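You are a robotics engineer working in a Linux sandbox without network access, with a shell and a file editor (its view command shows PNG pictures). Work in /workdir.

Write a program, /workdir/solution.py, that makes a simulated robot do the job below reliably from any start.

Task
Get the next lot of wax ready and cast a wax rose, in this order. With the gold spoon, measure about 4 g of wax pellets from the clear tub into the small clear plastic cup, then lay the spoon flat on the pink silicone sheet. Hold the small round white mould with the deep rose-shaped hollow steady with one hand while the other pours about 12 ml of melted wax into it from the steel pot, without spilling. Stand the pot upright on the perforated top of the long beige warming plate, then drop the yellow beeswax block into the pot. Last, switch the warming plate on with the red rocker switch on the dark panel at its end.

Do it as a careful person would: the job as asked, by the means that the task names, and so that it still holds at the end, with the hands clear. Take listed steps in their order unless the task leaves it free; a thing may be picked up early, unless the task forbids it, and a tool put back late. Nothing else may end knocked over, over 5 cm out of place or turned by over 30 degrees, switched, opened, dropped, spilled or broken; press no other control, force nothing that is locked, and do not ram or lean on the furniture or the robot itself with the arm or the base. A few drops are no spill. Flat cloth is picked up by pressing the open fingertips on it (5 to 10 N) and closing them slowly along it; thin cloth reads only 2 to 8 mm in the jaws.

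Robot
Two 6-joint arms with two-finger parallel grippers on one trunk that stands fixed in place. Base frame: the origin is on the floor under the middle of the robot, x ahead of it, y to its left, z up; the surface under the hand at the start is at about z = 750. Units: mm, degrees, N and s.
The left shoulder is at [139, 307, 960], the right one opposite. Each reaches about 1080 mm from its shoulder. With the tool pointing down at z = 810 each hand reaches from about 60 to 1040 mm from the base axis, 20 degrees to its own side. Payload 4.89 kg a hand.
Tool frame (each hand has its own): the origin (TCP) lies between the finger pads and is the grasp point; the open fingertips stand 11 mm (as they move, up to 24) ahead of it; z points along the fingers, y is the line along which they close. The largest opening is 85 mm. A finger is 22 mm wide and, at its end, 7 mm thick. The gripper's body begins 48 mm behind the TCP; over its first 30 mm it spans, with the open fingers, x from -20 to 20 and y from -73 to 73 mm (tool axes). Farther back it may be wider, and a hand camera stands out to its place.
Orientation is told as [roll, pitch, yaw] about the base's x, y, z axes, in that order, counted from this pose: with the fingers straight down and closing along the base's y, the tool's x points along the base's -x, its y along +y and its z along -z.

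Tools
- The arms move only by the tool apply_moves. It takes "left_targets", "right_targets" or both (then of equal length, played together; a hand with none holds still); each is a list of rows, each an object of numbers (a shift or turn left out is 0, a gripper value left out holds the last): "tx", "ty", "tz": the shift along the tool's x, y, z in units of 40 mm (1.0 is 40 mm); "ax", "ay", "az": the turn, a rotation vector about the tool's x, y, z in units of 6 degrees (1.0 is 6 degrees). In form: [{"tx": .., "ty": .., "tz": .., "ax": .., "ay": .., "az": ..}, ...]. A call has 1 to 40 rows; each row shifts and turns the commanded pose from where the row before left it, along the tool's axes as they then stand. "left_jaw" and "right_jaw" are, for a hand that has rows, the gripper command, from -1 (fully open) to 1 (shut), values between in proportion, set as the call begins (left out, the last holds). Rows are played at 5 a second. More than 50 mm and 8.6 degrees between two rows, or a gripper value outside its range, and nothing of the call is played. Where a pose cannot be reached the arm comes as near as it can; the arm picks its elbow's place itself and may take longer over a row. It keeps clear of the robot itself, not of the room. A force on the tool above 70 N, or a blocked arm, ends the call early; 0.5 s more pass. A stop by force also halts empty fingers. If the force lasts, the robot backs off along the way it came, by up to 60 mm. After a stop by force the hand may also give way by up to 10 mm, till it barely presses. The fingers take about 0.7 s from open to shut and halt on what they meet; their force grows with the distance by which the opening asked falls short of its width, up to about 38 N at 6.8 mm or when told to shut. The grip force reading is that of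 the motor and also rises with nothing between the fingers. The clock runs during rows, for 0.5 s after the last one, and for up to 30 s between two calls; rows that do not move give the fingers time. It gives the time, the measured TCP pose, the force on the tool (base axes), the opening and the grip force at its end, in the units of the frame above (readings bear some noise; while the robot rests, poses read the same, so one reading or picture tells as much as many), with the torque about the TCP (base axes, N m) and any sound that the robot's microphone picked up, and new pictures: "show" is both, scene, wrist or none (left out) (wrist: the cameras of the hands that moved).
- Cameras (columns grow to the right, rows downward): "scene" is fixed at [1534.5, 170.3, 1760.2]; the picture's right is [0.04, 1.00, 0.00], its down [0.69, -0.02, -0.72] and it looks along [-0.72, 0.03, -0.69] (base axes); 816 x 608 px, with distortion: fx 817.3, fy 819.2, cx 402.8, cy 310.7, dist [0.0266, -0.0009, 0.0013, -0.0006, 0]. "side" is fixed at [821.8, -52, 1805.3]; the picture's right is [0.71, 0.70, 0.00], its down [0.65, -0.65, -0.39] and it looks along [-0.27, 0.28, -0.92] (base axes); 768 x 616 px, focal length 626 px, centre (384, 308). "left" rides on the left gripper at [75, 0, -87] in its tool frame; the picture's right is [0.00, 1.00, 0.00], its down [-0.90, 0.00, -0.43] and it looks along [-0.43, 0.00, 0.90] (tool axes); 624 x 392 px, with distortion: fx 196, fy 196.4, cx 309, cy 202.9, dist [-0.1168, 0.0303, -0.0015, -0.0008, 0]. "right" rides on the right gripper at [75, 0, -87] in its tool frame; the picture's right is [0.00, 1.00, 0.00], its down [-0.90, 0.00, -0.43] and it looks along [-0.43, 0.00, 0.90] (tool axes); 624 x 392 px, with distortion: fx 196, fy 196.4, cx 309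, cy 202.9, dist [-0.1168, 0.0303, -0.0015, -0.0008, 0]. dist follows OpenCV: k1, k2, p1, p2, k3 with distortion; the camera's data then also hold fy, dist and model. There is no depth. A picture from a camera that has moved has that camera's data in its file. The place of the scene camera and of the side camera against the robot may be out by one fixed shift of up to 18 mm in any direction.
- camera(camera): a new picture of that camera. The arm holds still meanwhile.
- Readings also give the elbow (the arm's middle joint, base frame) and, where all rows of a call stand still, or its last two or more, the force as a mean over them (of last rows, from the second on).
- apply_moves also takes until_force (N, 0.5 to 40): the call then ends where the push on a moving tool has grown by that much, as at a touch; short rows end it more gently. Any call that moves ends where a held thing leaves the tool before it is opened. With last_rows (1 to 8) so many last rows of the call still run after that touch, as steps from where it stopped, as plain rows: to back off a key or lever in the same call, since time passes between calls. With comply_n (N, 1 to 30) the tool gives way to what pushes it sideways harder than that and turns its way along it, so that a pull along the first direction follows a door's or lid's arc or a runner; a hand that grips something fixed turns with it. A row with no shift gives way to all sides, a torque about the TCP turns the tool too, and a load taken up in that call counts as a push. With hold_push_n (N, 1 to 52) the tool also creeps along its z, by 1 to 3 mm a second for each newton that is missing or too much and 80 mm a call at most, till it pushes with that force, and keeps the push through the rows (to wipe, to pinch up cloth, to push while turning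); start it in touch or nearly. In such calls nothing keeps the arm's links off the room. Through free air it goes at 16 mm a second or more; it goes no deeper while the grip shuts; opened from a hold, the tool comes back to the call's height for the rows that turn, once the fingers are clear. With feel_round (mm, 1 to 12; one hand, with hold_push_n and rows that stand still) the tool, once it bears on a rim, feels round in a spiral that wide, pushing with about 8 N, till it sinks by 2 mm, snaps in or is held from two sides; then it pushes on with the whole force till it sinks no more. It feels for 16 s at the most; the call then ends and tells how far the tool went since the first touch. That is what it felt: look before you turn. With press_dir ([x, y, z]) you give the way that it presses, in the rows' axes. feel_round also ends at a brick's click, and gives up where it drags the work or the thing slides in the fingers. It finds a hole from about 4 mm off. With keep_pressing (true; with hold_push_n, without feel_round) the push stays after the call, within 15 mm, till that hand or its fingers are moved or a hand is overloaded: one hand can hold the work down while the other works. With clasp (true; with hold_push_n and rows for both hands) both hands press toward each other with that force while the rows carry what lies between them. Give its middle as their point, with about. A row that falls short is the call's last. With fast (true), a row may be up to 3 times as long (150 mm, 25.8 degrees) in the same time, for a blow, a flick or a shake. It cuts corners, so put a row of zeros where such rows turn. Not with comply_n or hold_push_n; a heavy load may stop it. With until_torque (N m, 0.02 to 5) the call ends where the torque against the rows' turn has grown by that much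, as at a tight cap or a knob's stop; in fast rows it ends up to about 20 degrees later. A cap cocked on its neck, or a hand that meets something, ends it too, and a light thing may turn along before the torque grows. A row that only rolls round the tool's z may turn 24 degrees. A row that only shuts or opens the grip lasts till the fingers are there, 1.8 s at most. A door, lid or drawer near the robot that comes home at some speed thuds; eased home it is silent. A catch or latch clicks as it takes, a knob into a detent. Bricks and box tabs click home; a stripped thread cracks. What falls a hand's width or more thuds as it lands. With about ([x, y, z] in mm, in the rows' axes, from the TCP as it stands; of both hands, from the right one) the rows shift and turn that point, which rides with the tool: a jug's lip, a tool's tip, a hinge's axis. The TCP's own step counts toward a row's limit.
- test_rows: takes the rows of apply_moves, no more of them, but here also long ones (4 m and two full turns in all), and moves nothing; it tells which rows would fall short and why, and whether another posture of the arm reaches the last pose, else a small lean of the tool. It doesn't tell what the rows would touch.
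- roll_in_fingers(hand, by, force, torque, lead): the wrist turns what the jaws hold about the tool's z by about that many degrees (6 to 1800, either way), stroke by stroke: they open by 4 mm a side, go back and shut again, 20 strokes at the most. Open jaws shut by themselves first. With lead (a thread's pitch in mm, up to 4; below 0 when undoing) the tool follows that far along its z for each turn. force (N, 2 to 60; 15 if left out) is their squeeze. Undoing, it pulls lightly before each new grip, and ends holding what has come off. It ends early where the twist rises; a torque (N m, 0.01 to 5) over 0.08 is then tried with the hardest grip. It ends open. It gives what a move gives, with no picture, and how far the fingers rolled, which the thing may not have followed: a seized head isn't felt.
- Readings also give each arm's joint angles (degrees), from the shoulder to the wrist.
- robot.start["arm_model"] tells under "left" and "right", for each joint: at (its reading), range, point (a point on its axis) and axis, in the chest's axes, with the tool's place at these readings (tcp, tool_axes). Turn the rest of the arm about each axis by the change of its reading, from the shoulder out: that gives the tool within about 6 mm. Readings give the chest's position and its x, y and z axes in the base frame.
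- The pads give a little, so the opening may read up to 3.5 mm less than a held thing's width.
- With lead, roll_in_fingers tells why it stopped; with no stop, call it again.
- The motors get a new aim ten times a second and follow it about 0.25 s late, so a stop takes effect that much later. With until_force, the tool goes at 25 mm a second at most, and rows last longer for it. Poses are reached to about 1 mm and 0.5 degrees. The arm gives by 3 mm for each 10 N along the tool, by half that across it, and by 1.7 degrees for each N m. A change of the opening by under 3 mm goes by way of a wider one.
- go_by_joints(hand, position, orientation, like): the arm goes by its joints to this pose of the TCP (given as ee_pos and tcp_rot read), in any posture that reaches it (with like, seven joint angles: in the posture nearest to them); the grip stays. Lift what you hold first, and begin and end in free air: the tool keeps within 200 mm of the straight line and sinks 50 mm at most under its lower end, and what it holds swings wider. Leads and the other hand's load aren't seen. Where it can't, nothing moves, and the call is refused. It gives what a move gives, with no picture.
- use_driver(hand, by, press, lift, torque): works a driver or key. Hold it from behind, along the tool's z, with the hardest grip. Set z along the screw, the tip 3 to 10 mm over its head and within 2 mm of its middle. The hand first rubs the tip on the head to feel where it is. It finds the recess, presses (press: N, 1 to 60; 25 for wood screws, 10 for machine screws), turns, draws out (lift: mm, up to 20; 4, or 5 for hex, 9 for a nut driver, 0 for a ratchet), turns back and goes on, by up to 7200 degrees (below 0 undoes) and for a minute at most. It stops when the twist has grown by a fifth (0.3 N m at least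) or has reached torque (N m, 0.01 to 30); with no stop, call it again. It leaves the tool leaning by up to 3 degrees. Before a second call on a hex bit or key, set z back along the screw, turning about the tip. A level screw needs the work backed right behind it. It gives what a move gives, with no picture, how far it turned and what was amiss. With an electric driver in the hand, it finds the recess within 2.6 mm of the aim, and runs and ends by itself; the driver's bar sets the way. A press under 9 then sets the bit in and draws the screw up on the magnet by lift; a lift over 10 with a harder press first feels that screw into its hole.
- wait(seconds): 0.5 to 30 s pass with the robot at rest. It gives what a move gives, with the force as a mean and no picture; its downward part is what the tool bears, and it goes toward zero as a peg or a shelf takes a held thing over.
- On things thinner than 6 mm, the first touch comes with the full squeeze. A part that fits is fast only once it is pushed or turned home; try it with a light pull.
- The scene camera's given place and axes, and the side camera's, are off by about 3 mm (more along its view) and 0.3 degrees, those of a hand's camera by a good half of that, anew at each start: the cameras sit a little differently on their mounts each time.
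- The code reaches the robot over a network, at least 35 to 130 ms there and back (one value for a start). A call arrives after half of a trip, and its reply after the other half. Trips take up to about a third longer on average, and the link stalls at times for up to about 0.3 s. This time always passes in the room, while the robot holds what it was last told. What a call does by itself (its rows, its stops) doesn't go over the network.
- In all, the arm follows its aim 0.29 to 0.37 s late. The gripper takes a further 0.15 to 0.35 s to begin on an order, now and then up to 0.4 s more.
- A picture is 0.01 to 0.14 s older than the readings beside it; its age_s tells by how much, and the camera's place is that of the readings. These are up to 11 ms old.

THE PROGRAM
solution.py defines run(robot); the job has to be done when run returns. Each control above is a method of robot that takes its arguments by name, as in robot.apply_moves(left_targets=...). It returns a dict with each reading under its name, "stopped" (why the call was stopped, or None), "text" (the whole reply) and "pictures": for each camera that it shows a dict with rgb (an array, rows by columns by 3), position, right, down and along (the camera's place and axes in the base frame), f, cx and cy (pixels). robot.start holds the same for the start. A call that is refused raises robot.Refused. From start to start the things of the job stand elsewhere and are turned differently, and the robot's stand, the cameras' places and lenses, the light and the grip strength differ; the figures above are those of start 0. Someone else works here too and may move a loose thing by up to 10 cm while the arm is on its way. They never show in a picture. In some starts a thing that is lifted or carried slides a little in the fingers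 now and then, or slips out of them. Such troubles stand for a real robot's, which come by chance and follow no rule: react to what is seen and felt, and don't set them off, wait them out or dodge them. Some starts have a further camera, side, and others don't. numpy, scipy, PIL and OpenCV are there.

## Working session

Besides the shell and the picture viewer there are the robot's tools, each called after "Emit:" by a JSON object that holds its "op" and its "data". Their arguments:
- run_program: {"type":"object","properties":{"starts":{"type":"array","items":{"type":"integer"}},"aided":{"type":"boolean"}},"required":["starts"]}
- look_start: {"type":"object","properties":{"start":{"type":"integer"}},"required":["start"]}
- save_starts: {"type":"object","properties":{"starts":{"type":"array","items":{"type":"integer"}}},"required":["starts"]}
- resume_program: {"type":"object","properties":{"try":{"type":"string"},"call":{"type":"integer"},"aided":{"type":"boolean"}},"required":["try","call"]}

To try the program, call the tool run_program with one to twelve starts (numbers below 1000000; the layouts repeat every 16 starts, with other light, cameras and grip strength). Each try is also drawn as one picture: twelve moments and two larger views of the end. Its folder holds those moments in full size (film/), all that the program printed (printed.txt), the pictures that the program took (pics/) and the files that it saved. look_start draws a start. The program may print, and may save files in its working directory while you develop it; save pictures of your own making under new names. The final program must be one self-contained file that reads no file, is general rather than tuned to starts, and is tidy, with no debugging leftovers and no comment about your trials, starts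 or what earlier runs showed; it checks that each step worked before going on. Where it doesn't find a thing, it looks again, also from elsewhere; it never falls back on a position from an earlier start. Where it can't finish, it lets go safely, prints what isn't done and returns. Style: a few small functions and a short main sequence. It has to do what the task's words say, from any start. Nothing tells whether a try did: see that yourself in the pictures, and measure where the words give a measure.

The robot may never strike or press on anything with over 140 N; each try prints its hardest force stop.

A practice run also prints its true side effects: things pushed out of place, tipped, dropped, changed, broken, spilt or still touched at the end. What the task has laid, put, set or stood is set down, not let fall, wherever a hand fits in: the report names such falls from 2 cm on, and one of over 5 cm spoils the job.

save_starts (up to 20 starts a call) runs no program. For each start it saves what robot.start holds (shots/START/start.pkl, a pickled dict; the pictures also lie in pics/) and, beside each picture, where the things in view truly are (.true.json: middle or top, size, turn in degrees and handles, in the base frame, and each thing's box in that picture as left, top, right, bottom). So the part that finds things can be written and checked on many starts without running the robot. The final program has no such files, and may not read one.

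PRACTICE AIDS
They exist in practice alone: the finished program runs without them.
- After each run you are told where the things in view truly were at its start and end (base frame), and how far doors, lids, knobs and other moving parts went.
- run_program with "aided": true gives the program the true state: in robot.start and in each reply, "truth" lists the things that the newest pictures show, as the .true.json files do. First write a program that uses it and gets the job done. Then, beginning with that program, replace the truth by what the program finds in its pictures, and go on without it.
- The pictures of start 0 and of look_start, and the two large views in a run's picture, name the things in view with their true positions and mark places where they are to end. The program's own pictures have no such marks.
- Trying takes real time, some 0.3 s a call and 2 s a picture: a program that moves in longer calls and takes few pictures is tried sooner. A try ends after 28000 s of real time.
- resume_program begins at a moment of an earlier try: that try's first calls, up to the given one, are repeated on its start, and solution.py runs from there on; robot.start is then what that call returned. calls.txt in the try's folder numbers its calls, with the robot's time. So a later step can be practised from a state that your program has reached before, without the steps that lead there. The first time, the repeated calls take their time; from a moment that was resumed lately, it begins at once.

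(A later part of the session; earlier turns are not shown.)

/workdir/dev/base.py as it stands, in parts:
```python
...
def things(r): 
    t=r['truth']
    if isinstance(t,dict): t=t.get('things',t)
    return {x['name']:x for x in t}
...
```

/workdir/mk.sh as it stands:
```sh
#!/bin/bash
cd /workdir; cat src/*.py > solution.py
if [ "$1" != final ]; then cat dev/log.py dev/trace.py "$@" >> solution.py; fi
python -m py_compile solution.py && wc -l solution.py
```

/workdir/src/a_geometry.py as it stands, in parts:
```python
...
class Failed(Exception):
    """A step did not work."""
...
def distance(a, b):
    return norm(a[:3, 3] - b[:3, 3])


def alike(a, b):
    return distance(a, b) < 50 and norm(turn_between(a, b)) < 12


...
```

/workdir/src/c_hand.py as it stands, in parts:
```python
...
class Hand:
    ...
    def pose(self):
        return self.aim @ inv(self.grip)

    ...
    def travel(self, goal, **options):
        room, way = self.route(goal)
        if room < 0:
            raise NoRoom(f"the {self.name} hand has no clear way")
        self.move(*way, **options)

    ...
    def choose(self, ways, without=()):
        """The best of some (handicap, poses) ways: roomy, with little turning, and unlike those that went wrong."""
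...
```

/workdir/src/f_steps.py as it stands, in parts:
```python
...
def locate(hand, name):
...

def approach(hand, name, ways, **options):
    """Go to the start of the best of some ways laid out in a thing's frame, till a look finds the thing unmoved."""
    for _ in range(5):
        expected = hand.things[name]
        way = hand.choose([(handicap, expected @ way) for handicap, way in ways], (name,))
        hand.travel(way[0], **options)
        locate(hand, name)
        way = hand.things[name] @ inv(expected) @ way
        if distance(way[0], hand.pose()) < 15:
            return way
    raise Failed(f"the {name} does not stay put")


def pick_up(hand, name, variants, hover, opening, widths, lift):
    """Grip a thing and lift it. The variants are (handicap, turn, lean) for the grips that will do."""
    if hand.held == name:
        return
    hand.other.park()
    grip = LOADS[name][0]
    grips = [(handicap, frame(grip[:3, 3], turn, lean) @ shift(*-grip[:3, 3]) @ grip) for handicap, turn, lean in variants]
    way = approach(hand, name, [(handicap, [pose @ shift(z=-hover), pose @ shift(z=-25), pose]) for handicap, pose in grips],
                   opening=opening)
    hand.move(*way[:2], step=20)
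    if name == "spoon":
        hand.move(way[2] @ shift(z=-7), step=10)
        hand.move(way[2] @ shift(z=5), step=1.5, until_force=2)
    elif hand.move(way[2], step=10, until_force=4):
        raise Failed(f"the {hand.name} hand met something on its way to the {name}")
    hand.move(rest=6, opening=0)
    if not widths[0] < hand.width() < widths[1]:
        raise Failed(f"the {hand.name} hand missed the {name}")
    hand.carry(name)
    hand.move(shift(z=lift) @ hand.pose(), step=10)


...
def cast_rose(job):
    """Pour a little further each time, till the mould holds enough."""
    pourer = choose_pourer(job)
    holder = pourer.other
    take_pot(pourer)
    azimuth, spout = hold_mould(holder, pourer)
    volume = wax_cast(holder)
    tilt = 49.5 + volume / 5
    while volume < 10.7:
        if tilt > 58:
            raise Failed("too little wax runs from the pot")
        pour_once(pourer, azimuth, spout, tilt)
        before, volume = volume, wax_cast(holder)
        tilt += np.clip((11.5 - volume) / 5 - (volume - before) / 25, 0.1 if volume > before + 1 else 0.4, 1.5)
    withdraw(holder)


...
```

```bash
cd /workdir; python - <<'E'
p='src/f_steps.py'; s=open(p).read()
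s=s.replace("while volume < 10.7:","while volume < 11:")
s=s.replace("np.clip((11.5 - volume) / 5 - (volume - before) / 25","np.clip((12 - volume) / 6 - (volume - before) / 25")
old=s[s.index("def approach("):s.index("def pick_up(")]
new='''def approach(hand, name, ways, **options):
    """Go to the start of the best of some ways laid out in a thing's frame, till a look finds the thing unmoved."""
    for repeated in range(5):
        expected = hand.things[name]
        way = hand.choose([(handicap, expected @ way) for handicap, way in ways], (name,))
        hand.travel(way[0], **options)
        locate(hand, name)
        start, way = way[0], hand.things[name] @ inv(expected) @ way
        if alike(start, way[0], 15) and (repeated or alike(start, hand.pose(), 15)):
            if not alike(start, hand.pose(), 15):
                hand.travel(way[0])
            return way
    raise Failed(f"the {name} does not stay put")


'''
s=s.replace(old,new)
open(p,'w').write(s)
p='src/a_geometry.py'; s=open(p).read()
s=s.replace('''def alike(a, b):
    return distance(a, b) < 50 and''','''def alike(a, b, within=50):
    return distance(a, b) < within and''')
open(p,'w').write(s)
E
./mk.sh; cat dry.sh; time bash dry.sh 2>&1 | tail -20
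```

```text
1140 solution.py
(L="range(0,16,2)" timeout 560 python dev/dry.py "$@" > /tmp/d1 2>&1 &  L="range(1,16,2)" timeout 560 python dev/dry.py "$@" > /tmp/d2 2>&1; wait; cat /tmp/d1 /tmp/d2 | uniq | cut -c1-150)
0 None t 365 cpu 4.0 spare 9 room 30 survey ['right', 40, 1, 85, 33, 22]
2 None t 349 cpu 4.8 spare 10 room 22 drop_block/take_block/pick ['left', 350, -1, 290, 43, 24]
4 None t 392 cpu 6.6 spare 12 room 30 survey ['left', 190, 1, 250, 25, 24]
6 None t 394 cpu 6.0 spare 10 room 19 stand_pot ['right', 20, 1, 65, 63, 21]
8 None t 373 cpu 7.1 spare 6 room 13 stand_pot ['right', 20, 1, 65, 67, 23]
10 None t 366 cpu 6.7 spare 13 room 21 stand_pot ['right', 20, 1, 65, 29, 20]
12 None t 352 cpu 4.3 spare 16 room 30 survey ['right', 20, 1, 65, 41, 23]
14 None t 379 cpu 5.3 spare 8 room 16 stand_pot ['right', 30, 1, 75, 8, 13]
1 None t 372 cpu 3.1 spare 11 room 30 survey ['right', 110, -1, 65, 16, 9]
3 None t 377 cpu 4.6 spare 13 room 30 switch_on/approach ['left', 190, 1, 250, 32, 26]
5 None t 343 cpu 7.5 spare 16 room 19 stand_pot ['left', 320, -1, 275, 32, 23]
7 None t 400 cpu 7.3 spare 7 room 27 stand_pot ['left', 190, 1, 250, 29, 14]
9 None t 366 cpu 6.5 spare 7 room 30 switch_on/approach ['left', 190, 1, 250, 26, 11]
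11 None t 362 cpu 8.3 spare 9 room 19 stand_pot ['right', 50, -1, 20, 18, 12]
13 None t 380 cpu 4.9 spare 12 room 30 survey ['right', 110, -1, 65, 24, 23]
15 None t 359 cpu 6.0 spare 14 room 29 drop_block/approach ['right', 110, -1, 65, 24, 23]
real	0m48.977s
user	1m32.577s
sys	0m0.608s
```

```bash
cd /workdir; python - <<'E'
p='src/f_steps.py'; s=open(p).read()
old=s[s.index("def approach("):s.index("def pick_up(")]
new='''def approach(hand, name, ways, **options):
    """Go to the start of the best of some ways laid out in a thing's frame, till a look finds the thing unmoved."""
    for repeated in range(5):
        expected = hand.things[name]
        planned = hand.choose([(handicap, expected @ way) for handicap, way in ways], (name,))
        hand.travel(planned[0], **options)
        locate(hand, name)
        way = hand.things[name] @ inv(expected) @ planned
        if repeated and alike(way[0], planned[0], 15) and not alike(way[0], hand.pose(), 15):
            hand.travel(way[0])
        if alike(way[0], hand.pose(), 15):
            return way
    raise Failed(f"the {name} does not stay put")


'''
s=s.replace(old,new)
open(p,'w').write(s)
E
./mk.sh; time bash dry.sh 1 2 3 2>&1 | tail -60
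```

```text
1140 solution.py
0 1 t 368 cpu 2.8 spare 9 room 30 survey ['right', 40, 1, 85, 27, 7]
2 1 t 361 cpu 4.7 spare 10 room 30 survey ['right', 30, 1, 75, 61, 23]
4 1 t 395 cpu 5.0 spare 12 room 30 survey ['left', 190, 1, 250, 25, 24]
6 1 t 383 cpu 5.5 spare 10 room 19 stand_pot ['right', 20, 1, 65, 63, 21]
8 1 t 374 cpu 8.0 spare 6 room 12 stand_pot ['right', 120, -1, 60, 24, 32]
10 1 t 358 cpu 5.5 spare 15 room 21 stand_pot ['right', 20, 1, 65, 29, 20]
12 1 t 352 cpu 4.1 spare 16 room 30 survey ['right', 20, 1, 65, 55, 23]
14 1 t 390 cpu 7.1 spare 15 room 22 cast_rose/take_pot/pick_up ['left', 0, -1, -60, 41, 13]
0 2 t 362 cpu 3.6 spare 9 room 30 drop_block/approach ['right', 20, 1, 80, 36, 14]
2 2 t 367 cpu 4.6 spare 10 room 30 survey ['right', 30, 1, 75, 59, 23]
4 2 t 392 cpu 6.4 spare 10 room 28 stand_pot/park ['left', 190, 1, 250, 32, 20]
6 2 t 386 cpu 6.6 spare 10 room 19 stand_pot ['right', 0, 1, 45, 50, 23]
8 2 t 358 cpu 7.1 spare 6 room 13 stand_pot ['right', 20, 1, 65, 67, 23]
10 2 t 380 cpu 7.2 spare 12 room 30 survey ['right', 110, -1, 65, 25, 22]
12 2 t 350 cpu 4.7 spare 16 room 29 cast_rose/hold_mould ['right', 20, 1, 65, 41, 23]
14 2 t 386 cpu 6.9 spare 8 room 16 stand_pot ['right', 30, 1, 75, 8, 13]
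0 3 t 369 cpu 3.4 spare 9 room 30 survey ['right', 30, 1, 90, 16, 20]
2 3 t 341 cpu 4.4 spare 10 room 22 drop_block/take_block/pick ['left', 350, -1, 290, 43, 24]
4 3 t 388 cpu 6.8 spare 16 room 23 cast_rose/hold_mould ['left', 340, -1, 295, 23, 23]
6 3 t 390 cpu 6.1 spare 10 room 19 stand_pot ['right', 20, 1, 65, 63, 21]
8 3 t 363 cpu 8.2 spare 6 room 13 stand_pot ['right', 20, 1, 65, 67, 23]
10 3 t 362 cpu 6.3 spare 13 room 21 stand_pot ['right', 20, 1, 65, 29, 20]
12 3 t 352 cpu 4.0 spare 16 room 30 survey ['right', 20, 1, 65, 41, 23]
cast_rose: the left hand has no room to work
Not done: pour 12 ml of wax into the mould; stand the pot on the plate; drop the block into the pot; switch the plate on
14 3 t 214 cpu 8.0 spare 3 room 6 measure_pellets/scoop/appr []
1 1 t 373 cpu 3.3 spare 11 room 30 survey ['right', 110, -1, 65, 16, 9]
3 1 t 375 cpu 5.1 spare 13 room 30 switch_on/approach ['left', 190, 1, 250, 32, 26]
5 1 t 344 cpu 7.5 spare 16 room 19 stand_pot ['left', 320, -1, 275, 32, 23]
7 1 t 400 cpu 6.2 spare 7 room 27 stand_pot ['left', 190, 1, 250, 29, 14]
9 1 t 367 cpu 5.2 spare 7 room 30 switch_on/approach ['left', 190, 1, 250, 26, 11]
11 1 t 377 cpu 6.0 spare 10 room 19 stand_pot ['right', 130, -1, 70, 21, 23]
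13 1 t 383 cpu 3.5 spare 12 room 30 survey ['right', 110, -1, 65, 24, 23]
15 1 t 357 cpu 5.2 spare 14 room 29 drop_block/approach ['right', 110, -1, 65, 24, 23]
1 2 t 375 cpu 5.0 spare 11 room 30 survey ['right', 110, -1, 65, 23, 23]
3 2 t 382 cpu 8.2 spare 13 room 30 switch_on/approach ['left', 190, 1, 250, 32, 26]
5 2 t 364 cpu 5.5 spare 10 room 30 cast_rose/hold_mould ['left', 190, 1, 250, 30, 20]
7 2 t 393 cpu 10.4 spare 7 room 9 stand_pot ['left', 320, -1, 275, 13, 23]
9 2 t 379 cpu 6.7 spare 7 room 30 switch_on/approach ['left', 190, 1, 250, 26, 11]
11 2 t 376 cpu 7.2 spare 10 room 19 stand_pot ['right', 130, -1, 70, 21, 23]
13 2 t 379 cpu 4.0 spare 16 room 30 survey ['right', 0, 1, 60, 59, 21]
15 2 t 364 cpu 5.3 spare 14 room 29 drop_block/approach ['right', 110, -1, 65, 24, 23]
1 3 t 368 cpu 4.2 spare 16 room 30 survey ['right', 110, -1, 65, 16, 9]
3 3 t 388 cpu 6.6 spare 13 room 30 switch_on/approach ['left', 190, 1, 250, 32, 26]
5 3 t 344 cpu 6.8 spare 16 room 19 stand_pot ['left', 320, -1, 275, 32, 23]
7 3 t 396 cpu 6.8 spare 7 room 29 stand_pot ['left', 190, 1, 250, 29, 14]
9 3 t 367 cpu 6.6 spare 7 room 30 survey ['left', 190, 1, 250, 26, 11]
11 3 t 361 cpu 7.5 spare 9 room 19 stand_pot ['right', 50, -1, 20, 18, 12]
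13 3 t 368 cpu 3.9 spare 12 room 30 survey ['right', 110, -1, 65, 24, 23]
15 3 t 363 cpu 3.1 spare 16 room 30 survey ['right', 0, 1, 45, 35, 23]
real	2m20.920s
user	4m31.921s
sys	0m0.944s
```

Emit:
{"op": "run_program", "data": {"starts": [53,55,68,64,65,66,70,72,74,76,77,79], "aided": true}}

```text
start 53: the program ran to its end; ended at 557 s after 204 calls; force stops 0; side effects: none; picture: runs/020_start53/film.png
truly, at the start (base frame, mm): gold wax spoon middle [548.0, 517.0, 753.0], turned 42.0 degrees; tub of wax pellets middle [557.0, 308.0, 785.0], turned -74.0 degrees; small weighing cup middle [508.0, 184.0, 773.0], turned -155.0 degrees; pink silicone mould sheet middle [849.0, 475.0, 754.0], turned -89.0 degrees; steel melting pot middle [500.0, -90.0, 788.0], turned -90.0 degrees; white rose mould middle [364.0, -251.0, 768.0], turned -128.0 degrees; warming plate top top [776.0, 248.0, 859.0], turned -90.0 degrees; yellow beeswax block middle [366.0, 108.0, 758.0], turned -130.0 degrees; white wax petal middle [741.0, 621.0, 771.0], turned -73.0 degrees; warming plate middle [788.0, 263.0, 804.0], turned -88.0 degrees; white petal veiner middle [741.0, 621.0, 760.0], turned -73.0 degrees
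truly, at the end (base frame, mm): gold wax spoon middle [850.0, 477.0, 761.0], turned 165.0 degrees; tub of wax pellets middle [558.0, 309.0, 785.0], turned -75.0 degrees; small weighing cup middle [508.0, 184.0, 773.0], turned -155.0 degrees; pink silicone mould sheet middle [849.0, 475.0, 754.0], turned -89.0 degrees; steel melting pot middle [737.0, 228.0, 897.0], turned -169.0 degrees; white rose mould middle [363.0, -251.0, 768.0], turned -128.0 degrees; warming plate top top [776.0, 248.0, 859.0], turned -90.0 degrees; yellow beeswax block middle [776.0, 231.0, 871.0], turned -127.0 degrees; red warming plate switch middle [837.0, 412.0, 781.0], turned to 10.0 degrees (shut -10.0, open 10.0); warming plate minus key middle [727.0, 407.0, 781.0], slid to -0.0 (shut 0.0, open 2.0); warming plate plus key middle [752.0, 408.0, 781.0], slid to -0.0 (shut 0.0, open 2.0); warming plate plug middle [774.0, -558.0, 807.0], turned -90.0 degrees; dial middle [800.0, -390.0, 798.0], turned to 0.0 degrees (shut 0.0, open 355.0); warming plate cord middle [699.0, -240.0, 757.0]; warming plate middle [788.0, 263.0, 804.0], turned -88.0 degrees; kitchen timer middle [800.0, -390.0, 767.0], turned -90.0 degrees
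truly, parts that move: fan button slides from 0 (shut) to 2 (open) mm: -0 at the start, -0 to -0 on the way, -0 at the end; dial turns from 0 (shut) to 355 (open) degrees: 0 at the start, 0 to 0 on the way, 0 at the end; ring clamp screw turns from 0 (shut) to 360 (open) degrees: 0 at the start, 0 to 0 on the way, 0 at the end; microscope carriage slides from 0 (shut) to 85 (open) mm: 0.1 at the start, 0.1 to 0.1 on the way, 0.1 at the end; sprung tweezer leaf turns from 0 (shut) to 6 (open) degrees: -0 at the start, -0 to -0 on the way, -0 at the end; hot plate knob turns from 0 (shut) to 240 (open) degrees: 0 at the start, 0 to 0 on the way, 0 at the end; red warming plate switch turns from -10 (shut) to 10 (open) degrees: -10 at the start, -10 to 10 on the way, 10 at the end; warming plate minus key slides from 0 (shut) to 2 (open) mm: -0 at the start, -0 to -0 on the way, -0 at the end
cast_rose: the pot slipped out of the left hand

start 55: the program ran to its end; ended at 517 s after 175 calls; force stops 0; side effects: none; picture: runs/020_start55/film.png
truly, at the start (base frame, mm): gold wax spoon middle [498.0, 470.0, 753.0], turned 167.0 degrees; tub of wax pellets middle [587.0, 590.0, 785.0], turned -156.0 degrees; small weighing cup middle [616.0, 173.0, 773.0], turned 26.0 degrees; pink silicone mould sheet middle [850.0, 525.0, 754.0], turned -89.0 degrees; steel melting pot middle [459.0, 41.0, 788.0], turned 178.0 degrees; white rose mould middle [418.0, -266.0, 768.0], turned 138.0 degrees; warming plate top top [777.0, 297.0, 859.0], turned -90.0 degrees; yellow beeswax block middle [354.0, 169.0, 758.0], turned 75.0 degrees; red warming plate switch middle [837.0, 462.0, 781.0], turned to -10.0 degrees (shut -10.0, open 10.0); warming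 plate minus key middle [727.0, 457.0, 781.0], slid to -0.0 (shut 0.0, open 2.0); warming plate plus key middle [752.0, 458.0, 781.0], slid to -0.0 (shut 0.0, open 2.0)
truly, at the end (base frame, mm): gold wax spoon middle [849.0, 527.0, 761.0], turned 1.0 degrees; tub of wax pellets middle [582.0, 592.0, 785.0], turned -158.0 degrees; small weighing cup middle [616.0, 173.0, 773.0], turned 26.0 degrees; pink silicone mould sheet middle [850.0, 525.0, 754.0], turned -89.0 degrees; steel melting pot middle [742.0, 270.0, 897.0], turned -159.0 degrees; white rose mould middle [418.0, -266.0, 768.0], turned 138.0 degrees; warming plate top top [777.0, 297.0, 859.0], turned -90.0 degrees; yellow beeswax block middle [780.0, 284.0, 871.0], turned 66.0 degrees; red warming plate switch middle [837.0, 462.0, 781.0], turned to 10.0 degrees (shut -10.0, open 10.0); warming plate minus key middle [727.0, 457.0, 781.0], slid to -0.0 (shut 0.0, open 2.0); warming plate plug middle [773.0, -508.0, 807.0], turned -90.0 degrees; warming plate plus key middle [752.0, 458.0, 781.0], slid to -0.0 (shut 0.0, open 2.0); warming plate middle [788.0, 313.0, 804.0], turned -88.0 degrees; dial middle [800.0, -340.0, 798.0], turned to 0.0 degrees (shut 0.0, open 355.0)
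truly, parts that move: red warming plate switch turns from -10 (shut) to 10 (open) degrees: -10 at the start, -10 to 10 on the way, 10 at the end; warming plate minus key slides from 0 (shut) to 2 (open) mm: -0 at the start, -0 to -0 on the way, -0 at the end; warming plate plus key slides from 0 (shut) to 2 (open) mm: -0 at the start, -0 to -0 on the way, -0 at the end; fan button slides from 0 (shut) to 2 (open) mm: -0 at the start, -0 to -0 on the way, -0 at the end; dial turns from 0 (shut) to 355 (open) degrees: 0 at the start, 0 to 0 on the way, 0 at the end; ring clamp screw turns from 0 (shut) to 360 (open) degrees: 0 at the start, 0 to 0 on the way, 0 at the end; microscope carriage slides from 0 (shut) to 85 (open) mm: 0.1 at the start, 0.1 to 0.1 on the way, 0.1 at the end; sprung tweezer leaf turns from 0 (shut) to 6 (open) degrees: -0 at the start, -0 to -0 on the way, -0 at the end

start 68: the program ran to its end; ended at 523 s after 185 calls; force stops 0; side effects: none; picture: runs/020_start68/film.png
truly, at the start (base frame, mm): gold wax spoon middle [386.0, 240.0, 752.0], turned -160.0 degrees; tub of wax pellets middle [502.0, 519.0, 785.0], turned -132.0 degrees; small weighing cup middle [633.0, 211.0, 773.0], turned 123.0 degrees; pink silicone mould sheet middle [850.0, 475.0, 754.0], turned -89.0 degrees; steel melting pot middle [561.0, -44.0, 788.0], turned -97.0 degrees; white rose mould middle [429.0, -312.0, 768.0], turned -104.0 degrees; warming plate top top [777.0, 247.0, 859.0], turned -90.0 degrees; yellow beeswax block middle [363.0, 147.0, 758.0], turned 56.0 degrees
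truly, at the end (base frame, mm): gold wax spoon middle [849.0, 476.0, 761.0], turned 2.0 degrees; tub of wax pellets middle [499.0, 519.0, 785.0], turned -134.0 degrees; small weighing cup middle [633.0, 211.0, 773.0], turned 123.0 degrees; pink silicone mould sheet middle [850.0, 475.0, 754.0], turned -89.0 degrees; steel melting pot middle [743.0, 234.0, 897.0], turned -165.0 degrees; white rose mould middle [429.0, -312.0, 768.0], turned -103.0 degrees; warming plate top top [777.0, 247.0, 859.0], turned -90.0 degrees; yellow beeswax block middle [781.0, 239.0, 871.0], turned 61.0 degrees; red warming plate switch middle [837.0, 412.0, 781.0], turned to 10.0 degrees (shut -10.0, open 10.0); warming plate minus key middle [727.0, 407.0, 781.0], slid to -0.0 (shut 0.0, open 2.0); warming plate plus key middle [752.0, 408.0, 781.0], slid to -0.0 (shut 0.0, open 2.0); warming plate plug middle [773.0, -558.0, 807.0], turned -90.0 degrees; dial middle [800.0, -390.0, 798.0], turned to 0.0 degrees (shut 0.0, open 355.0); warming plate cord middle [699.0, -240.0, 757.0]; warming plate middle [788.0, 263.0, 804.0], turned -88.0 degrees; kitchen timer middle [800.0, -390.0, 767.0], turned -90.0 degrees
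truly, parts that move: fan button slides from 0 (shut) to 2 (open) mm: -0 at the start, -0 to -0 on the way, -0 at the end; dial turns from 0 (shut) to 355 (open) degrees: 0 at the start, 0 to 0 on the way, 0 at the end; ring clamp screw turns from 0 (shut) to 360 (open) degrees: 0 at the start, 0 to 0 on the way, 0 at the end; microscope carriage slides from 0 (shut) to 85 (open) mm: 0.1 at the start, 0.1 to 0.1 on the way, 0.1 at the end; sprung tweezer leaf turns from 0 (shut) to 6 (open) degrees: -0 at the start, -0 to -0 on the way, -0 at the end; hot plate knob turns from 0 (shut) to 240 (open) degrees: 0 at the start, 0 to 0 on the way, 0 at the end; fan rotor turns from 0 (shut) to 360 (open) degrees: 0 at the start, 0 to 0 on the way, 0 at the end; red warming plate switch turns from -10 (shut) to 10 (open) degrees: -10 at the start, -10 to 10 on the way, 10 at the end

start 64: the program ran to its end; ended at 517 s after 195 calls; force stops 0; side effects: none; picture: runs/020_start64/film.png
truly, at the start (base frame, mm): gold wax spoon middle [354.0, 311.0, 753.0], turned 86.0 degrees; tub of wax pellets middle [455.0, 546.0, 785.0], turned 37.0 degrees; small weighing cup middle [530.0, 136.0, 773.0], turned -88.0 degrees; pink silicone mould sheet middle [849.0, 475.0, 754.0], turned -89.0 degrees; steel melting pot middle [500.0, -90.0, 788.0], turned -90.0 degrees; white rose mould middle [623.0, -62.0, 768.0], turned 1.0 degrees; warming plate top top [776.0, 248.0, 859.0], turned -90.0 degrees; yellow beeswax block middle [490.0, 302.0, 758.0], turned 68.0 degrees; red warming plate switch middle [837.0, 412.0, 781.0], turned to -10.0 degrees (shut -10.0, open 10.0)
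truly, at the end (base frame, mm): gold wax spoon middle [847.0, 475.0, 761.0], turned 2.0 degrees; tub of wax pellets middle [455.0, 549.0, 785.0], turned 34.0 degrees; small weighing cup middle [530.0, 136.0, 773.0], turned -88.0 degrees; pink silicone mould sheet middle [850.0, 475.0, 754.0], turned -89.0 degrees; steel melting pot middle [763.0, 210.0, 897.0], turned -105.0 degrees; white rose mould middle [626.0, -63.0, 768.0], turned 2.0 degrees; warming plate top top [776.0, 248.0, 859.0], turned -90.0 degrees; yellow beeswax block middle [774.0, 251.0, 871.0], turned 74.0 degrees; red warming plate switch middle [837.0, 412.0, 781.0], turned to 10.0 degrees (shut -10.0, open 10.0); warming plate minus key middle [727.0, 407.0, 781.0], slid to -0.0 (shut 0.0, open 2.0); warming plate plus key middle [752.0, 408.0, 781.0], slid to -0.0 (shut 0.0, open 2.0); warming plate plug middle [774.0, -558.0, 807.0], turned -90.0 degrees; dial middle [800.0, -390.0, 798.0], turned to 0.0 degrees (shut 0.0, open 355.0); warming plate cord middle [699.0, -240.0, 757.0]; warming plate middle [788.0, 263.0, 804.0], turned -88.0 degrees
truly, parts that move: red warming plate switch turns from -10 (shut) to 10 (open) degrees: -10 at the start, -10 to 10 on the way, 10 at the end; fan button slides from 0 (shut) to 2 (open) mm: -0 at the start, -0 to -0 on the way, -0 at the end; dial turns from 0 (shut) to 355 (open) degrees: 0 at the start, 0 to 0 on the way, 0 at the end; ring clamp screw turns from 0 (shut) to 360 (open) degrees: 0 at the start, 0 to 0 on the way, 0 at the end; microscope carriage slides from 0 (shut) to 85 (open) mm: 0.1 at the start, 0.1 to 0.1 on the way, 0.1 at the end; sprung tweezer leaf turns from 0 (shut) to 6 (open) degrees: -0 at the start, -0 to -0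 on the way, -0 at the end; hot plate knob turns from 0 (shut) to 240 (open) degrees: 0 at the start, 0 to 0 on the way, 0 at the end; warming plate minus key slides from 0 (shut) to 2 (open) mm: -0 at the start, -0 to -0 on the way, -0 at the end

start 65: the program ran to its end; ended at 479 s after 169 calls; force stops 0; side effects: none; picture: runs/020_start65/film.png
truly, at the start (base frame, mm): gold wax spoon middle [407.0, 460.0, 753.0], turned 149.0 degrees; tub of wax pellets middle [585.0, 543.0, 785.0], turned 124.0 degrees; small weighing cup middle [380.0, 225.0, 773.0], turned 115.0 degrees; pink silicone mould sheet middle [850.0, 475.0, 754.0], turned -89.0 degrees; steel melting pot middle [470.0, -83.0, 788.0], turned -90.0 degrees; white rose mould middle [627.0, -298.0, 768.0], turned -108.0 degrees; warming plate top top [777.0, 247.0, 859.0], turned -90.0 degrees; yellow beeswax block middle [489.0, 193.0, 758.0], turned 85.0 degrees; fan button middle [804.0, 41.0, 779.0], slid to -0.0 (shut 0.0, open 2.0); warming plate cord middle [699.0, -240.0, 757.0]; blue hand fan middle [825.0, 47.0, 768.0], turned -74.0 degrees; fan rotor middle [873.0, 61.0, 768.0], turned to 0.0 degrees (shut 0.0, open 360.0)
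truly, at the end (base frame, mm): gold wax spoon middle [847.0, 476.0, 761.0], turned 2.0 degrees; tub of wax pellets middle [587.0, 546.0, 785.0], turned 124.0 degrees; small weighing cup middle [380.0, 225.0, 773.0], turned 115.0 degrees; pink silicone mould sheet middle [850.0, 475.0, 754.0], turned -89.0 degrees; steel melting pot middle [752.0, 218.0, 897.0], turned -121.0 degrees; white rose mould middle [626.0, -298.0, 768.0], turned -109.0 degrees; warming plate top top [777.0, 247.0, 859.0], turned -90.0 degrees; yellow beeswax block middle [772.0, 256.0, 871.0], turned 89.0 degrees; red warming plate switch middle [837.0, 412.0, 781.0], turned to 10.0 degrees (shut -10.0, open 10.0); warming plate minus key middle [727.0, 407.0, 781.0], slid to -0.0 (shut 0.0, open 2.0); warming plate plus key middle [752.0, 408.0, 781.0], slid to -0.0 (shut 0.0, open 2.0); warming plate plug middle [773.0, -558.0, 807.0], turned -90.0 degrees; dial middle [800.0, -390.0, 798.0], turned to 0.0 degrees (shut 0.0, open 355.0); warming plate cord middle [699.0, -240.0, 757.0]; warming plate middle [788.0, 263.0, 804.0], turned -88.0 degrees; kitchen timer middle [800.0, -390.0, 767.0], turned -90.0 degrees
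truly, parts that move: fan button slides from 0 (shut) to 2 (open) mm: -0 at the start, -0 to -0 on the way, -0 at the end; fan rotor turns from 0 (shut) to 360 (open) degrees: 0 at the start, 0 to 0 on the way, 0 at the end; dial turns from 0 (shut) to 355 (open) degrees: 0 at the start, 0 to 0 on the way, 0 at the end; ring clamp screw turns from 0 (shut) to 360 (open) degrees: 0 at the start, 0 to 0 on the way, 0 at the end; microscope carriage slides from 0 (shut) to 85 (open) mm: 0.1 at the start, 0.1 to 0.1 on the way, 0.1 at the end; sprung tweezer leaf turns from 0 (shut) to 6 (open) degrees: -0 at the start, -0 to -0 on the way, -0 at the end; hot plate knob turns from 0 (shut) to 240 (open) degrees: 0 at the start, 0 to 0 on the way, 0 at the end; red warming plate switch turns from -10 (shut) to 10 (open) degrees: -10 at the start, -10 to 10 on the way, 10 at the end

start 66: the program ran to its end; ended at 442 s after 163 calls; force stops 0; side effects: none; picture: runs/020_start66/film.png
truly, at the start (base frame, mm): gold wax spoon middle [467.0, 523.0, 753.0], turned 16.0 degrees; tub of wax pellets middle [468.0, 388.0, 785.0], turned -161.0 degrees; small weighing cup middle [353.0, 162.0, 773.0], turned 35.0 degrees; pink silicone mould sheet middle [800.0, 475.0, 754.0], turned -89.0 degrees; steel melting pot middle [379.0, -126.0, 788.0], turned 98.0 degrees; white rose mould middle [579.0, -167.0, 768.0], turned -179.0 degrees; warming plate top top [727.0, 247.0, 859.0], turned -90.0 degrees; yellow beeswax block middle [308.0, 317.0, 758.0], turned 10.0 degrees; red warming plate switch middle [787.0, 412.0, 781.0], turned to -10.0 degrees (shut -10.0, open 10.0); warming plate minus key middle [677.0, 407.0, 781.0], slid to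 -0.0 (shut 0.0, open 2.0); warming plate plus key middle [702.0, 408.0, 781.0], slid to -0.0 (shut 0.0, open 2.0); warming plate middle [738.0, 263.0, 804.0], turned -88.0 degrees; white wax petal middle [691.0, 621.0, 771.0], turned -73.0 degrees; white petal veiner middle [691.0, 621.0, 760.0], turned -73.0 degrees; orange modelling tool middle [767.0, 588.0, 760.0], turned -132.0 degrees; fan button middle [754.0, 41.0, 779.0], slid to -0.0 (shut 0.0, open 2.0)
truly, at the end (base frame, mm): gold wax spoon middle [803.0, 476.0, 761.0], turned 1.0 degrees; tub of wax pellets middle [467.0, 386.0, 785.0], turned -160.0 degrees; small weighing cup middle [353.0, 162.0, 773.0], turned 35.0 degrees; pink silicone mould sheet middle [800.0, 475.0, 754.0], turned -89.0 degrees; steel melting pot middle [686.0, 241.0, 897.0], turned -166.0 degrees; white rose mould middle [579.0, -166.0, 768.0], turned -179.0 degrees; warming plate top top [727.0, 247.0, 859.0], turned -90.0 degrees; yellow beeswax block middle [730.0, 253.0, 871.0], turned 14.0 degrees; red warming plate switch middle [787.0, 412.0, 781.0], turned to 10.0 degrees (shut -10.0, open 10.0); warming plate minus key middle [677.0, 407.0, 781.0], slid to -0.0 (shut 0.0, open 2.0); warming plate plus key middle [702.0, 408.0, 781.0], slid to -0.0 (shut 0.0, open 2.0); warming plate plug middle [723.0, -558.0, 807.0], turned -90.0 degrees; dial middle [750.0, -390.0, 798.0], turned to 0.0 degrees (shut 0.0, open 355.0); warming plate cord middle [649.0, -240.0, 757.0]; warming plate middle [738.0, 263.0, 804.0], turned -88.0 degrees; kitchen timer middle [750.0, -390.0, 767.0], turned -90.0 degrees
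truly, parts that move: red warming plate switch turns from -10 (shut) to 10 (open) degrees: -10 at the start, -10 to 10 on the way, 10 at the end; warming plate minus key slides from 0 (shut) to 2 (open) mm: -0 at the start, -0 to -0 on the way, -0 at the end; warming plate plus key slides from 0 (shut) to 2 (open) mm: -0 at the start, -0 to -0 on the way, -0 at the end; fan button slides from 0 (shut) to 2 (open) mm: -0 at the start, -0 to -0 on the way, -0 at the end; dial turns from 0 (shut) to 355 (open) degrees: 0 at the start, 0 to 0 on the way, 0 at the end; ring clamp screw turns from 0 (shut) to 360 (open) degrees: 0 at the start, 0 to 0 on the way, 0 at the end; microscope carriage slides from 0 (shut) to 85 (open) mm: 0.1 at the start, 0.1 to 0.1 on the way, 0.1 at the end; sprung tweezer leaf turns from 0 (shut) to 6 (open) degrees: -0 at the start, -0 to -0 on the way, -0 at the end

start 70: the program ran to its end; ended at 528 s after 186 calls; force stops 0; side effects: none; picture: runs/020_start70/film.png
truly, at the start (base frame, mm): gold wax spoon middle [349.0, 208.0, 753.0], turned 91.0 degrees; tub of wax pellets middle [533.0, 591.0, 785.0], turned -13.0 degrees; small weighing cup middle [623.0, 143.0, 773.0], turned -114.0 degrees; pink silicone mould sheet middle [850.0, 525.0, 754.0], turned -89.0 degrees; steel melting pot middle [505.0, -38.0, 788.0], turned -180.0 degrees; white rose mould middle [614.0, -264.0, 768.0], turned -58.0 degrees; warming plate top top [777.0, 297.0, 859.0], turned -90.0 degrees; yellow beeswax block middle [509.0, 221.0, 758.0], turned -104.0 degrees; red warming plate switch middle [837.0, 462.0, 781.0], turned to -10.0 degrees (shut -10.0, open 10.0); fan button middle [804.0, 91.0, 779.0],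 slid to -0.0 (shut 0.0, open 2.0); warming plate cord middle [699.0, -190.0, 757.0]; blue hand fan middle [825.0, 97.0, 768.0], turned -74.0 degrees; warming plate middle [788.0, 313.0, 804.0], turned -88.0 degrees
truly, at the end (base frame, mm): gold wax spoon middle [849.0, 527.0, 761.0], turned 2.0 degrees; tub of wax pellets middle [532.0, 592.0, 785.0], turned -12.0 degrees; small weighing cup middle [623.0, 143.0, 773.0], turned -114.0 degrees; pink silicone mould sheet middle [850.0, 525.0, 754.0], turned -89.0 degrees; steel melting pot middle [760.0, 259.0, 897.0], turned -125.0 degrees; white rose mould middle [613.0, -264.0, 768.0], turned -58.0 degrees; warming plate top top [777.0, 297.0, 859.0], turned -90.0 degrees; yellow beeswax block middle [784.0, 293.0, 871.0], turned -109.0 degrees; red warming plate switch middle [837.0, 462.0, 781.0], turned to 10.0 degrees (shut -10.0, open 10.0); warming plate minus key middle [727.0, 457.0, 781.0], slid to -0.0 (shut 0.0, open 2.0); warming plate plug middle [773.0, -508.0, 807.0], turned -90.0 degrees; warming plate plus key middle [752.0, 458.0, 781.0], slid to -0.0 (shut 0.0, open 2.0); warming plate middle [788.0, 313.0, 804.0], turned -88.0 degrees; dial middle [800.0, -340.0, 798.0], turned to 0.0 degrees (shut 0.0, open 355.0)
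truly, parts that move: red warming plate switch turns from -10 (shut) to 10 (open) degrees: -10 at the start, -10 to 10 on the way, 10 at the end; fan button slides from 0 (shut) to 2 (open) mm: -0 at the start, -0 to -0 on the way, -0 at the end; dial turns from 0 (shut) to 355 (open) degrees: 0 at the start, 0 to 0 on the way, 0 at the end; ring clamp screw turns from 0 (shut) to 360 (open) degrees: 0 at the start, 0 to 0 on the way, 0 at the end; microscope carriage slides from 0 (shut) to 85 (open) mm: 0.1 at the start, 0.1 to 0.1 on the way, 0.1 at the end; sprung tweezer leaf turns from 0 (shut) to 6 (open) degrees: -0 at the start, -0 to -0 on the way, -0 at the end; fan rotor turns from 0 (shut) to 360 (open) degrees: 0 at the start, 0 to 0 on the way, 0 at the end; hot plate knob turns from 0 (shut) to 240 (open) degrees: 0 at the start, 0 to 0 on the way, 0 at the end

start 72: the program ran to its end; ended at 471 s after 170 calls; force stops 0; side effects: none; picture: runs/020_start72/film.png
truly, at the start (base frame, mm): gold wax spoon middle [456.0, 447.0, 753.0], turned 164.0 degrees; tub of wax pellets middle [668.0, 461.0, 785.0], turned -10.0 degrees; small weighing cup middle [500.0, 334.0, 773.0], turned -112.0 degrees; pink silicone mould sheet middle [900.0, 475.0, 754.0], turned -89.0 degrees; steel melting pot middle [550.0, -90.0, 788.0], turned -90.0 degrees; white rose mould middle [582.0, -318.0, 768.0], turned 9.0 degrees; warming plate top top [827.0, 247.0, 859.0], turned -90.0 degrees; yellow beeswax block middle [602.0, 217.0, 758.0], turned -84.0 degrees; red warming plate switch middle [887.0, 412.0, 781.0], turned to -10.0 degrees (shut -10.0, open 10.0); warming plate cord middle [749.0, -240.0, 757.0]; fan button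 middle [854.0, 41.0, 779.0], slid to -0.0 (shut 0.0, open 2.0); warming plate minus key middle [777.0, 407.0, 781.0], slid to -0.0 (shut 0.0, open 2.0); blue hand fan middle [875.0, 47.0, 768.0], turned -74.0 degrees; warming plate plus key middle [802.0, 408.0, 781.0], slid to -0.0 (shut 0.0, open 2.0)
truly, at the end (base frame, mm): gold wax spoon middle [896.0, 475.0, 761.0], turned 167.0 degrees; tub of wax pellets middle [668.0, 460.0, 785.0], turned -11.0 degrees; small weighing cup middle [500.0, 334.0, 773.0], turned -112.0 degrees; pink silicone mould sheet middle [900.0, 475.0, 754.0], turned -89.0 degrees; steel melting pot middle [813.0, 207.0, 897.0], turned -127.0 degrees; white rose mould middle [581.0, -318.0, 768.0], turned 9.0 degrees; warming plate top top [827.0, 247.0, 859.0], turned -90.0 degrees; yellow beeswax block middle [840.0, 238.0, 871.0], turned -78.0 degrees; red warming plate switch middle [887.0, 412.0, 781.0], turned to 10.0 degrees (shut -10.0, open 10.0); warming plate minus key middle [777.0, 407.0, 781.0], slid to -0.0 (shut 0.0, open 2.0); warming plate plus key middle [802.0, 408.0, 781.0], slid to -0.0 (shut 0.0, open 2.0)
truly, parts that move: red warming plate switch turns from -10 (shut) to 10 (open) degrees: -10 at the start, -10 to 10 on the way, 10 at the end; fan button slides from 0 (shut) to 2 (open) mm: -0 at the start, -0 to -0 on the way, -0 at the end; warming plate minus key slides from 0 (shut) to 2 (open) mm: -0 at the start, -0 to -0 on the way, -0 at the end; warming plate plus key slides from 0 (shut) to 2 (open) mm: -0 at the start, -0 to -0 on the way, -0 at the end; dial turns from 0 (shut) to 355 (open) degrees: 0 at the start, 0 to 0 on the way, 0 at the end; ring clamp screw turns from 0 (shut) to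 360 (open) degrees: 0 at the start, 0 to 0 on the way, 0 at the end; microscope carriage slides from 0 (shut) to 85 (open) mm: 0.1 at the start, 0.1 to 0.1 on the way, 0.1 at the end; hot plate knob turns from 0 (shut) to 240 (open) degrees: 0 at the start, 0 to 0 on the way, 0 at the end

start 74: the program ran to its end; ended at 490 s after 180 calls; force stops 0; side effects: none; picture: runs/020_start74/film.png
truly, at the start (base frame, mm): gold wax spoon middle [490.0, 263.0, 753.0], turned 144.0 degrees; tub of wax pellets middle [467.0, 514.0, 785.0], turned 170.0 degrees; small weighing cup middle [598.0, 424.0, 773.0], turned 154.0 degrees; pink silicone mould sheet middle [800.0, 475.0, 754.0], turned -89.0 degrees; steel melting pot middle [519.0, 25.0, 788.0], turned 94.0 degrees; white rose mould middle [434.0, -336.0, 768.0], turned -44.0 degrees; warming plate top top [727.0, 247.0, 859.0], turned -90.0 degrees; yellow beeswax block middle [326.0, -108.0, 758.0], turned 62.0 degrees; red warming plate switch middle [787.0, 412.0, 781.0], turned to -10.0 degrees (shut -10.0, open 10.0); white wax petal middle [691.0, 621.0, 771.0], turned -73.0 degrees; white petal veiner middle [691.0, 621.0, 760.0], turned -73.0 degrees; warming plate middle [738.0, 263.0, 804.0], turned -88.0 degrees; orange modelling tool middle [767.0, 588.0, 760.0], turned -132.0 degrees; hot plate knob middle [735.0, 688.0, 773.0], turned to 0.0 degrees (shut 0.0, open 240.0); fan button middle [754.0, 41.0, 779.0], slid to -0.0 (shut 0.0, open 2.0)
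truly, at the end (base frame, mm): gold wax spoon middle [800.0, 477.0, 761.0], turned 1.0 degrees; tub of wax pellets middle [466.0, 514.0, 785.0], turned 169.0 degrees; small weighing cup middle [598.0, 424.0, 773.0], turned 154.0 degrees; pink silicone mould sheet middle [800.0, 475.0, 754.0], turned -89.0 degrees; steel melting pot middle [731.0, 205.0, 897.0], turned -96.0 degrees; white rose mould middle [434.0, -336.0, 768.0], turned -43.0 degrees; warming plate top top [727.0, 247.0, 859.0], turned -90.0 degrees; yellow beeswax block middle [736.0, 244.0, 871.0], turned 73.0 degrees; red warming plate switch middle [787.0, 412.0, 781.0], turned to 10.0 degrees (shut -10.0, open 10.0); warming plate minus key middle [677.0, 407.0, 781.0], slid to -0.0 (shut 0.0, open 2.0); warming plate plus key middle [702.0, 408.0, 781.0], slid to -0.0 (shut 0.0, open 2.0); warming plate plug middle [723.0, -558.0, 807.0], turned -90.0 degrees; dial middle [750.0, -390.0, 798.0], turned to 0.0 degrees (shut 0.0, open 355.0); warming plate cord middle [649.0, -240.0, 757.0]; warming plate middle [738.0, 263.0, 804.0], turned -88.0 degrees; kitchen timer middle [750.0, -390.0, 767.0], turned -90.0 degrees
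truly, parts that move: red warming plate switch turns from -10 (shut) to 10 (open) degrees: -10 at the start, -10 to 10 on the way, 10 at the end; hot plate knob turns from 0 (shut) to 240 (open) degrees: 0 at the start, 0 to 0 on the way, 0 at the end; fan button slides from 0 (shut) to 2 (open) mm: -0 at the start, -0 to -0 on the way, -0 at the end; dial turns from 0 (shut) to 355 (open) degrees: 0 at the start, 0 to 0 on the way, 0 at the end; ring clamp screw turns from 0 (shut) to 360 (open) degrees: 0 at the start, 0 to 0 on the way, 0 at the end; microscope carriage slides from 0 (shut) to 85 (open) mm: 0.1 at the start, 0.1 to 0.1 on the way, 0.1 at the end; sprung tweezer leaf turns from 0 (shut) to 6 (open) degrees: -0 at the start, -0 to -0 on the way, -0 at the end; warming plate minus key slides from 0 (shut) to 2 (open) mm: -0 at the start, -0 to -0 on the way, -0 at the end

start 76: the program ran to its end; ended at 507 s after 196 calls; force stops 0; side effects: none; picture: runs/020_start76/film.png
truly, at the start (base frame, mm): gold wax spoon middle [444.0, 347.0, 753.0], turned -67.0 degrees; tub of wax pellets middle [524.0, 500.0, 785.0], turned 176.0 degrees; small weighing cup middle [607.0, 274.0, 773.0], turned 130.0 degrees; pink silicone mould sheet middle [850.0, 475.0, 754.0], turned -89.0 degrees; steel melting pot middle [495.0, -47.0, 788.0], turned -21.0 degrees; white rose mould middle [474.0, -329.0, 768.0], turned -98.0 degrees; warming plate top top [777.0, 247.0, 859.0], turned -90.0 degrees; yellow beeswax block middle [356.0, 132.0, 758.0], turned 26.0 degrees; white wax petal middle [741.0, 621.0, 771.0], turned -73.0 degrees; warming plate middle [788.0, 263.0, 804.0], turned -88.0 degrees
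truly, at the end (base frame, mm): gold wax spoon middle [850.0, 476.0, 761.0], turned 1.0 degrees; tub of wax pellets middle [523.0, 504.0, 785.0], turned 177.0 degrees; small weighing cup middle [607.0, 274.0, 773.0], turned 130.0 degrees; pink silicone mould sheet middle [850.0, 475.0, 754.0], turned -89.0 degrees; steel melting pot middle [768.0, 207.0, 897.0], turned -105.0 degrees; white rose mould middle [473.0, -329.0, 768.0], turned -99.0 degrees; warming plate top top [777.0, 247.0, 859.0], turned -90.0 degrees; yellow beeswax block middle [779.0, 247.0, 871.0], turned 31.0 degrees; red warming plate switch middle [837.0, 412.0, 781.0], turned to 10.0 degrees (shut -10.0, open 10.0); warming plate minus key middle [727.0, 407.0, 781.0], slid to -0.0 (shut 0.0, open 2.0); warming plate plus key middle [752.0, 408.0, 781.0], slid to -0.0 (shut 0.0, open 2.0); warming plate plug middle [773.0, -558.0, 807.0], turned -90.0 degrees; dial middle [800.0, -390.0, 798.0], turned to 0.0 degrees (shut 0.0, open 355.0); warming plate cord middle [699.0, -240.0, 757.0]; warming plate middle [788.0, 263.0, 804.0], turned -88.0 degrees; kitchen timer middle [800.0, -390.0, 767.0], turned -90.0 degrees
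truly, parts that move: fan button slides from 0 (shut) to 2 (open) mm: -0 at the start, -0 to -0 on the way, -0 at the end; dial turns from 0 (shut) to 355 (open) degrees: 0 at the start, 0 to 0 on the way, 0 at the end; ring clamp screw turns from 0 (shut) to 360 (open) degrees: 0 at the start, 0 to 0 on the way, 0 at the end; microscope carriage slides from 0 (shut) to 85 (open) mm: 0.1 at the start, 0.1 to 0.1 on the way, 0.1 at the end; sprung tweezer leaf turns from 0 (shut) to 6 (open) degrees: -0 at the start, -0 to -0 on the way, -0 at the end; red warming plate switch turns from -10 (shut) to 10 (open) degrees: -10 at the start, -10 to 10 on the way, 10 at the end; hot plate knob turns from 0 (shut) to 240 (open) degrees: 0 at the start, 0 to 0 on the way, 0 at the end; warming plate minus key slides from 0 (shut) to 2 (open) mm: -0 at the start, -0 to -0 on the way, -0 at the end

start 77: the program ran to its end; ended at 478 s after 177 calls; force stops 0; side effects: none; picture: runs/020_start77/film.png
truly, at the start (base frame, mm): gold wax spoon middle [447.0, 321.0, 753.0], turned 54.0 degrees; tub of wax pellets middle [525.0, 483.0, 785.0], turned -178.0 degrees; small weighing cup middle [576.0, 141.0, 773.0], turned 76.0 degrees; pink silicone mould sheet middle [849.0, 475.0, 754.0], turned -89.0 degrees; steel melting pot middle [505.0, -79.0, 788.0], turned -19.0 degrees; white rose mould middle [514.0, -343.0, 768.0], turned -66.0 degrees; warming plate top top [776.0, 248.0, 859.0], turned -90.0 degrees; yellow beeswax block middle [459.0, 193.0, 758.0], turned 98.0 degrees; red warming plate switch middle [837.0, 412.0, 781.0], turned to -10.0 degrees (shut -10.0, open 10.0); warming plate minus key middle [727.0, 407.0, 781.0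], slid to -0.0 (shut 0.0, open 2.0); warming plate cord middle [699.0, -240.0, 757.0]; warming plate plus key middle [752.0, 408.0, 781.0], slid to -0.0 (shut 0.0, open 2.0)
truly, at the end (base frame, mm): gold wax spoon middle [847.0, 477.0, 761.0], turned 2.0 degrees; tub of wax pellets middle [524.0, 482.0, 785.0], turned -175.0 degrees; small weighing cup middle [576.0, 141.0, 773.0], turned 76.0 degrees; pink silicone mould sheet middle [850.0, 475.0, 754.0], turned -89.0 degrees; steel melting pot middle [774.0, 206.0, 897.0], turned -111.0 degrees; white rose mould middle [512.0, -342.0, 768.0], turned -67.0 degrees; warming plate top top [776.0, 248.0, 859.0], turned -90.0 degrees; yellow beeswax block middle [787.0, 241.0, 871.0], turned 98.0 degrees; red warming plate switch middle [837.0, 412.0, 781.0], turned to 10.0 degrees (shut -10.0, open 10.0); warming plate minus key middle [727.0, 407.0, 781.0], slid to -0.0 (shut 0.0, open 2.0); warming plate plus key middle [752.0, 408.0, 781.0], slid to -0.0 (shut 0.0, open 2.0); warming plate plug middle [774.0, -558.0, 807.0], turned -90.0 degrees; dial middle [800.0, -390.0, 798.0], turned to 0.0 degrees (shut 0.0, open 355.0); warming plate cord middle [699.0, -240.0, 757.0]; warming plate middle [788.0, 263.0, 804.0], turned -88.0 degrees; kitchen timer middle [800.0, -390.0, 767.0], turned -90.0 degrees
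truly, parts that move: red warming plate switch turns from -10 (shut) to 10 (open) degrees: -10 at the start, -10 to 10 on the way, 10 at the end; warming plate minus key slides from 0 (shut) to 2 (open) mm: -0 at the start, -0 to -0 on the way, -0 at the end; warming plate plus key slides from 0 (shut) to 2 (open) mm: -0 at the start, -0 to -0 on the way, -0 at the end; fan button slides from 0 (shut) to 2 (open) mm: -0 at the start, -0 to -0 on the way, -0 at the end; dial turns from 0 (shut) to 355 (open) degrees: 0 at the start, 0 to 0 on the way, 0 at the end; ring clamp screw turns from 0 (shut) to 360 (open) degrees: 0 at the start, 0 to 0 on the way, 0 at the end; microscope carriage slides from 0 (shut) to 85 (open) mm: 0.1 at the start, 0.1 to 0.1 on the way, 0.1 at the end; sprung tweezer leaf turns from 0 (shut) to 6 (open) degrees: -0 at the start, -0 to -0 on the way, -0 at the end

start 79: the program ran to its end; ended at 531 s after 197 calls; force stops 0; side effects: none; picture: runs/020_start79/film.png
truly, at the start (base frame, mm): gold wax spoon middle [574.0, 418.0, 753.0], turned -15.0 degrees; tub of wax pellets middle [564.0, 263.0, 785.0], turned 32.0 degrees; small weighing cup middle [565.0, 129.0, 773.0], turned 153.0 degrees; pink silicone mould sheet middle [849.0, 475.0, 754.0], turned -89.0 degrees; steel melting pot middle [450.0, -79.0, 788.0], turned -36.0 degrees; white rose mould middle [521.0, -325.0, 768.0], turned 20.0 degrees; warming plate top top [776.0, 248.0, 859.0], turned -90.0 degrees; yellow beeswax block middle [349.0, 138.0, 758.0], turned 41.0 degrees; red warming plate switch middle [837.0, 412.0, 781.0], turned to -10.0 degrees (shut -10.0, open 10.0); warming plate minus key middle [727.0, 407.0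, 781.0], slid to -0.0 (shut 0.0, open 2.0); warming plate plus key middle [752.0, 408.0, 781.0], slid to -0.0 (shut 0.0, open 2.0); white wax petal middle [741.0, 621.0, 771.0], turned -73.0 degrees; white petal veiner middle [741.0, 621.0, 760.0], turned -73.0 degrees; warming plate middle [788.0, 263.0, 804.0], turned -88.0 degrees; warming plate cord middle [699.0, -240.0, 757.0]; orange modelling tool middle [817.0, 589.0, 760.0], turned -132.0 degrees
truly, at the end (base frame, mm): gold wax spoon middle [847.0, 477.0, 761.0], turned 0.0 degrees; tub of wax pellets middle [567.0, 261.0, 785.0], turned 32.0 degrees; small weighing cup middle [565.0, 129.0, 773.0], turned 153.0 degrees; pink silicone mould sheet middle [849.0, 475.0, 754.0], turned -89.0 degrees; steel melting pot middle [770.0, 208.0, 897.0], turned -104.0 degrees; white rose mould middle [521.0, -325.0, 768.0], turned 20.0 degrees; warming plate top top [776.0, 248.0, 859.0], turned -90.0 degrees; yellow beeswax block middle [783.0, 252.0, 871.0], turned 46.0 degrees; red warming plate switch middle [837.0, 412.0, 781.0], turned to 10.0 degrees (shut -10.0, open 10.0); warming plate minus key middle [727.0, 407.0, 781.0], slid to -0.0 (shut 0.0, open 2.0); warming plate plus key middle [752.0, 408.0, 781.0], slid to -0.0 (shut 0.0, open 2.0); warming plate plug middle [774.0, -558.0, 807.0], turned -90.0 degrees; dial middle [800.0, -390.0, 798.0], turned to 0.0 degrees (shut 0.0, open 355.0); warming plate cord middle [699.0, -240.0, 757.0]; warming plate middle [788.0, 263.0, 804.0], turned -88.0 degrees; kitchen timer middle [800.0, -390.0, 767.0], turned -90.0 degrees
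truly, parts that move: red warming plate switch turns from -10 (shut) to 10 (open) degrees: -10 at the start, -10 to 10 on the way, 10 at the end; warming plate minus key slides from 0 (shut) to 2 (open) mm: -0 at the start, -0 to -0 on the way, -0 at the end; warming plate plus key slides from 0 (shut) to 2 (open) mm: -0 at the start, -0 to -0 on the way, -0 at the end; fan button slides from 0 (shut) to 2 (open) mm: -0 at the start, -0 to -0 on the way, -0 at the end; dial turns from 0 (shut) to 355 (open) degrees: 0 at the start, 0 to 0 on the way, 0 at the end; ring clamp screw turns from 0 (shut) to 360 (open) degrees: 0 at the start, 0 to 0 on the way, 0 at the end; microscope carriage slides from 0 (shut) to 85 (open) mm: 0.1 at the start, 0.1 to 0.1 on the way, 0.1 at the end; hot plate knob turns from 0 (shut) to 240 (open) degrees: 0 at the start, 0 to 0 on the way, 0 at the end
```

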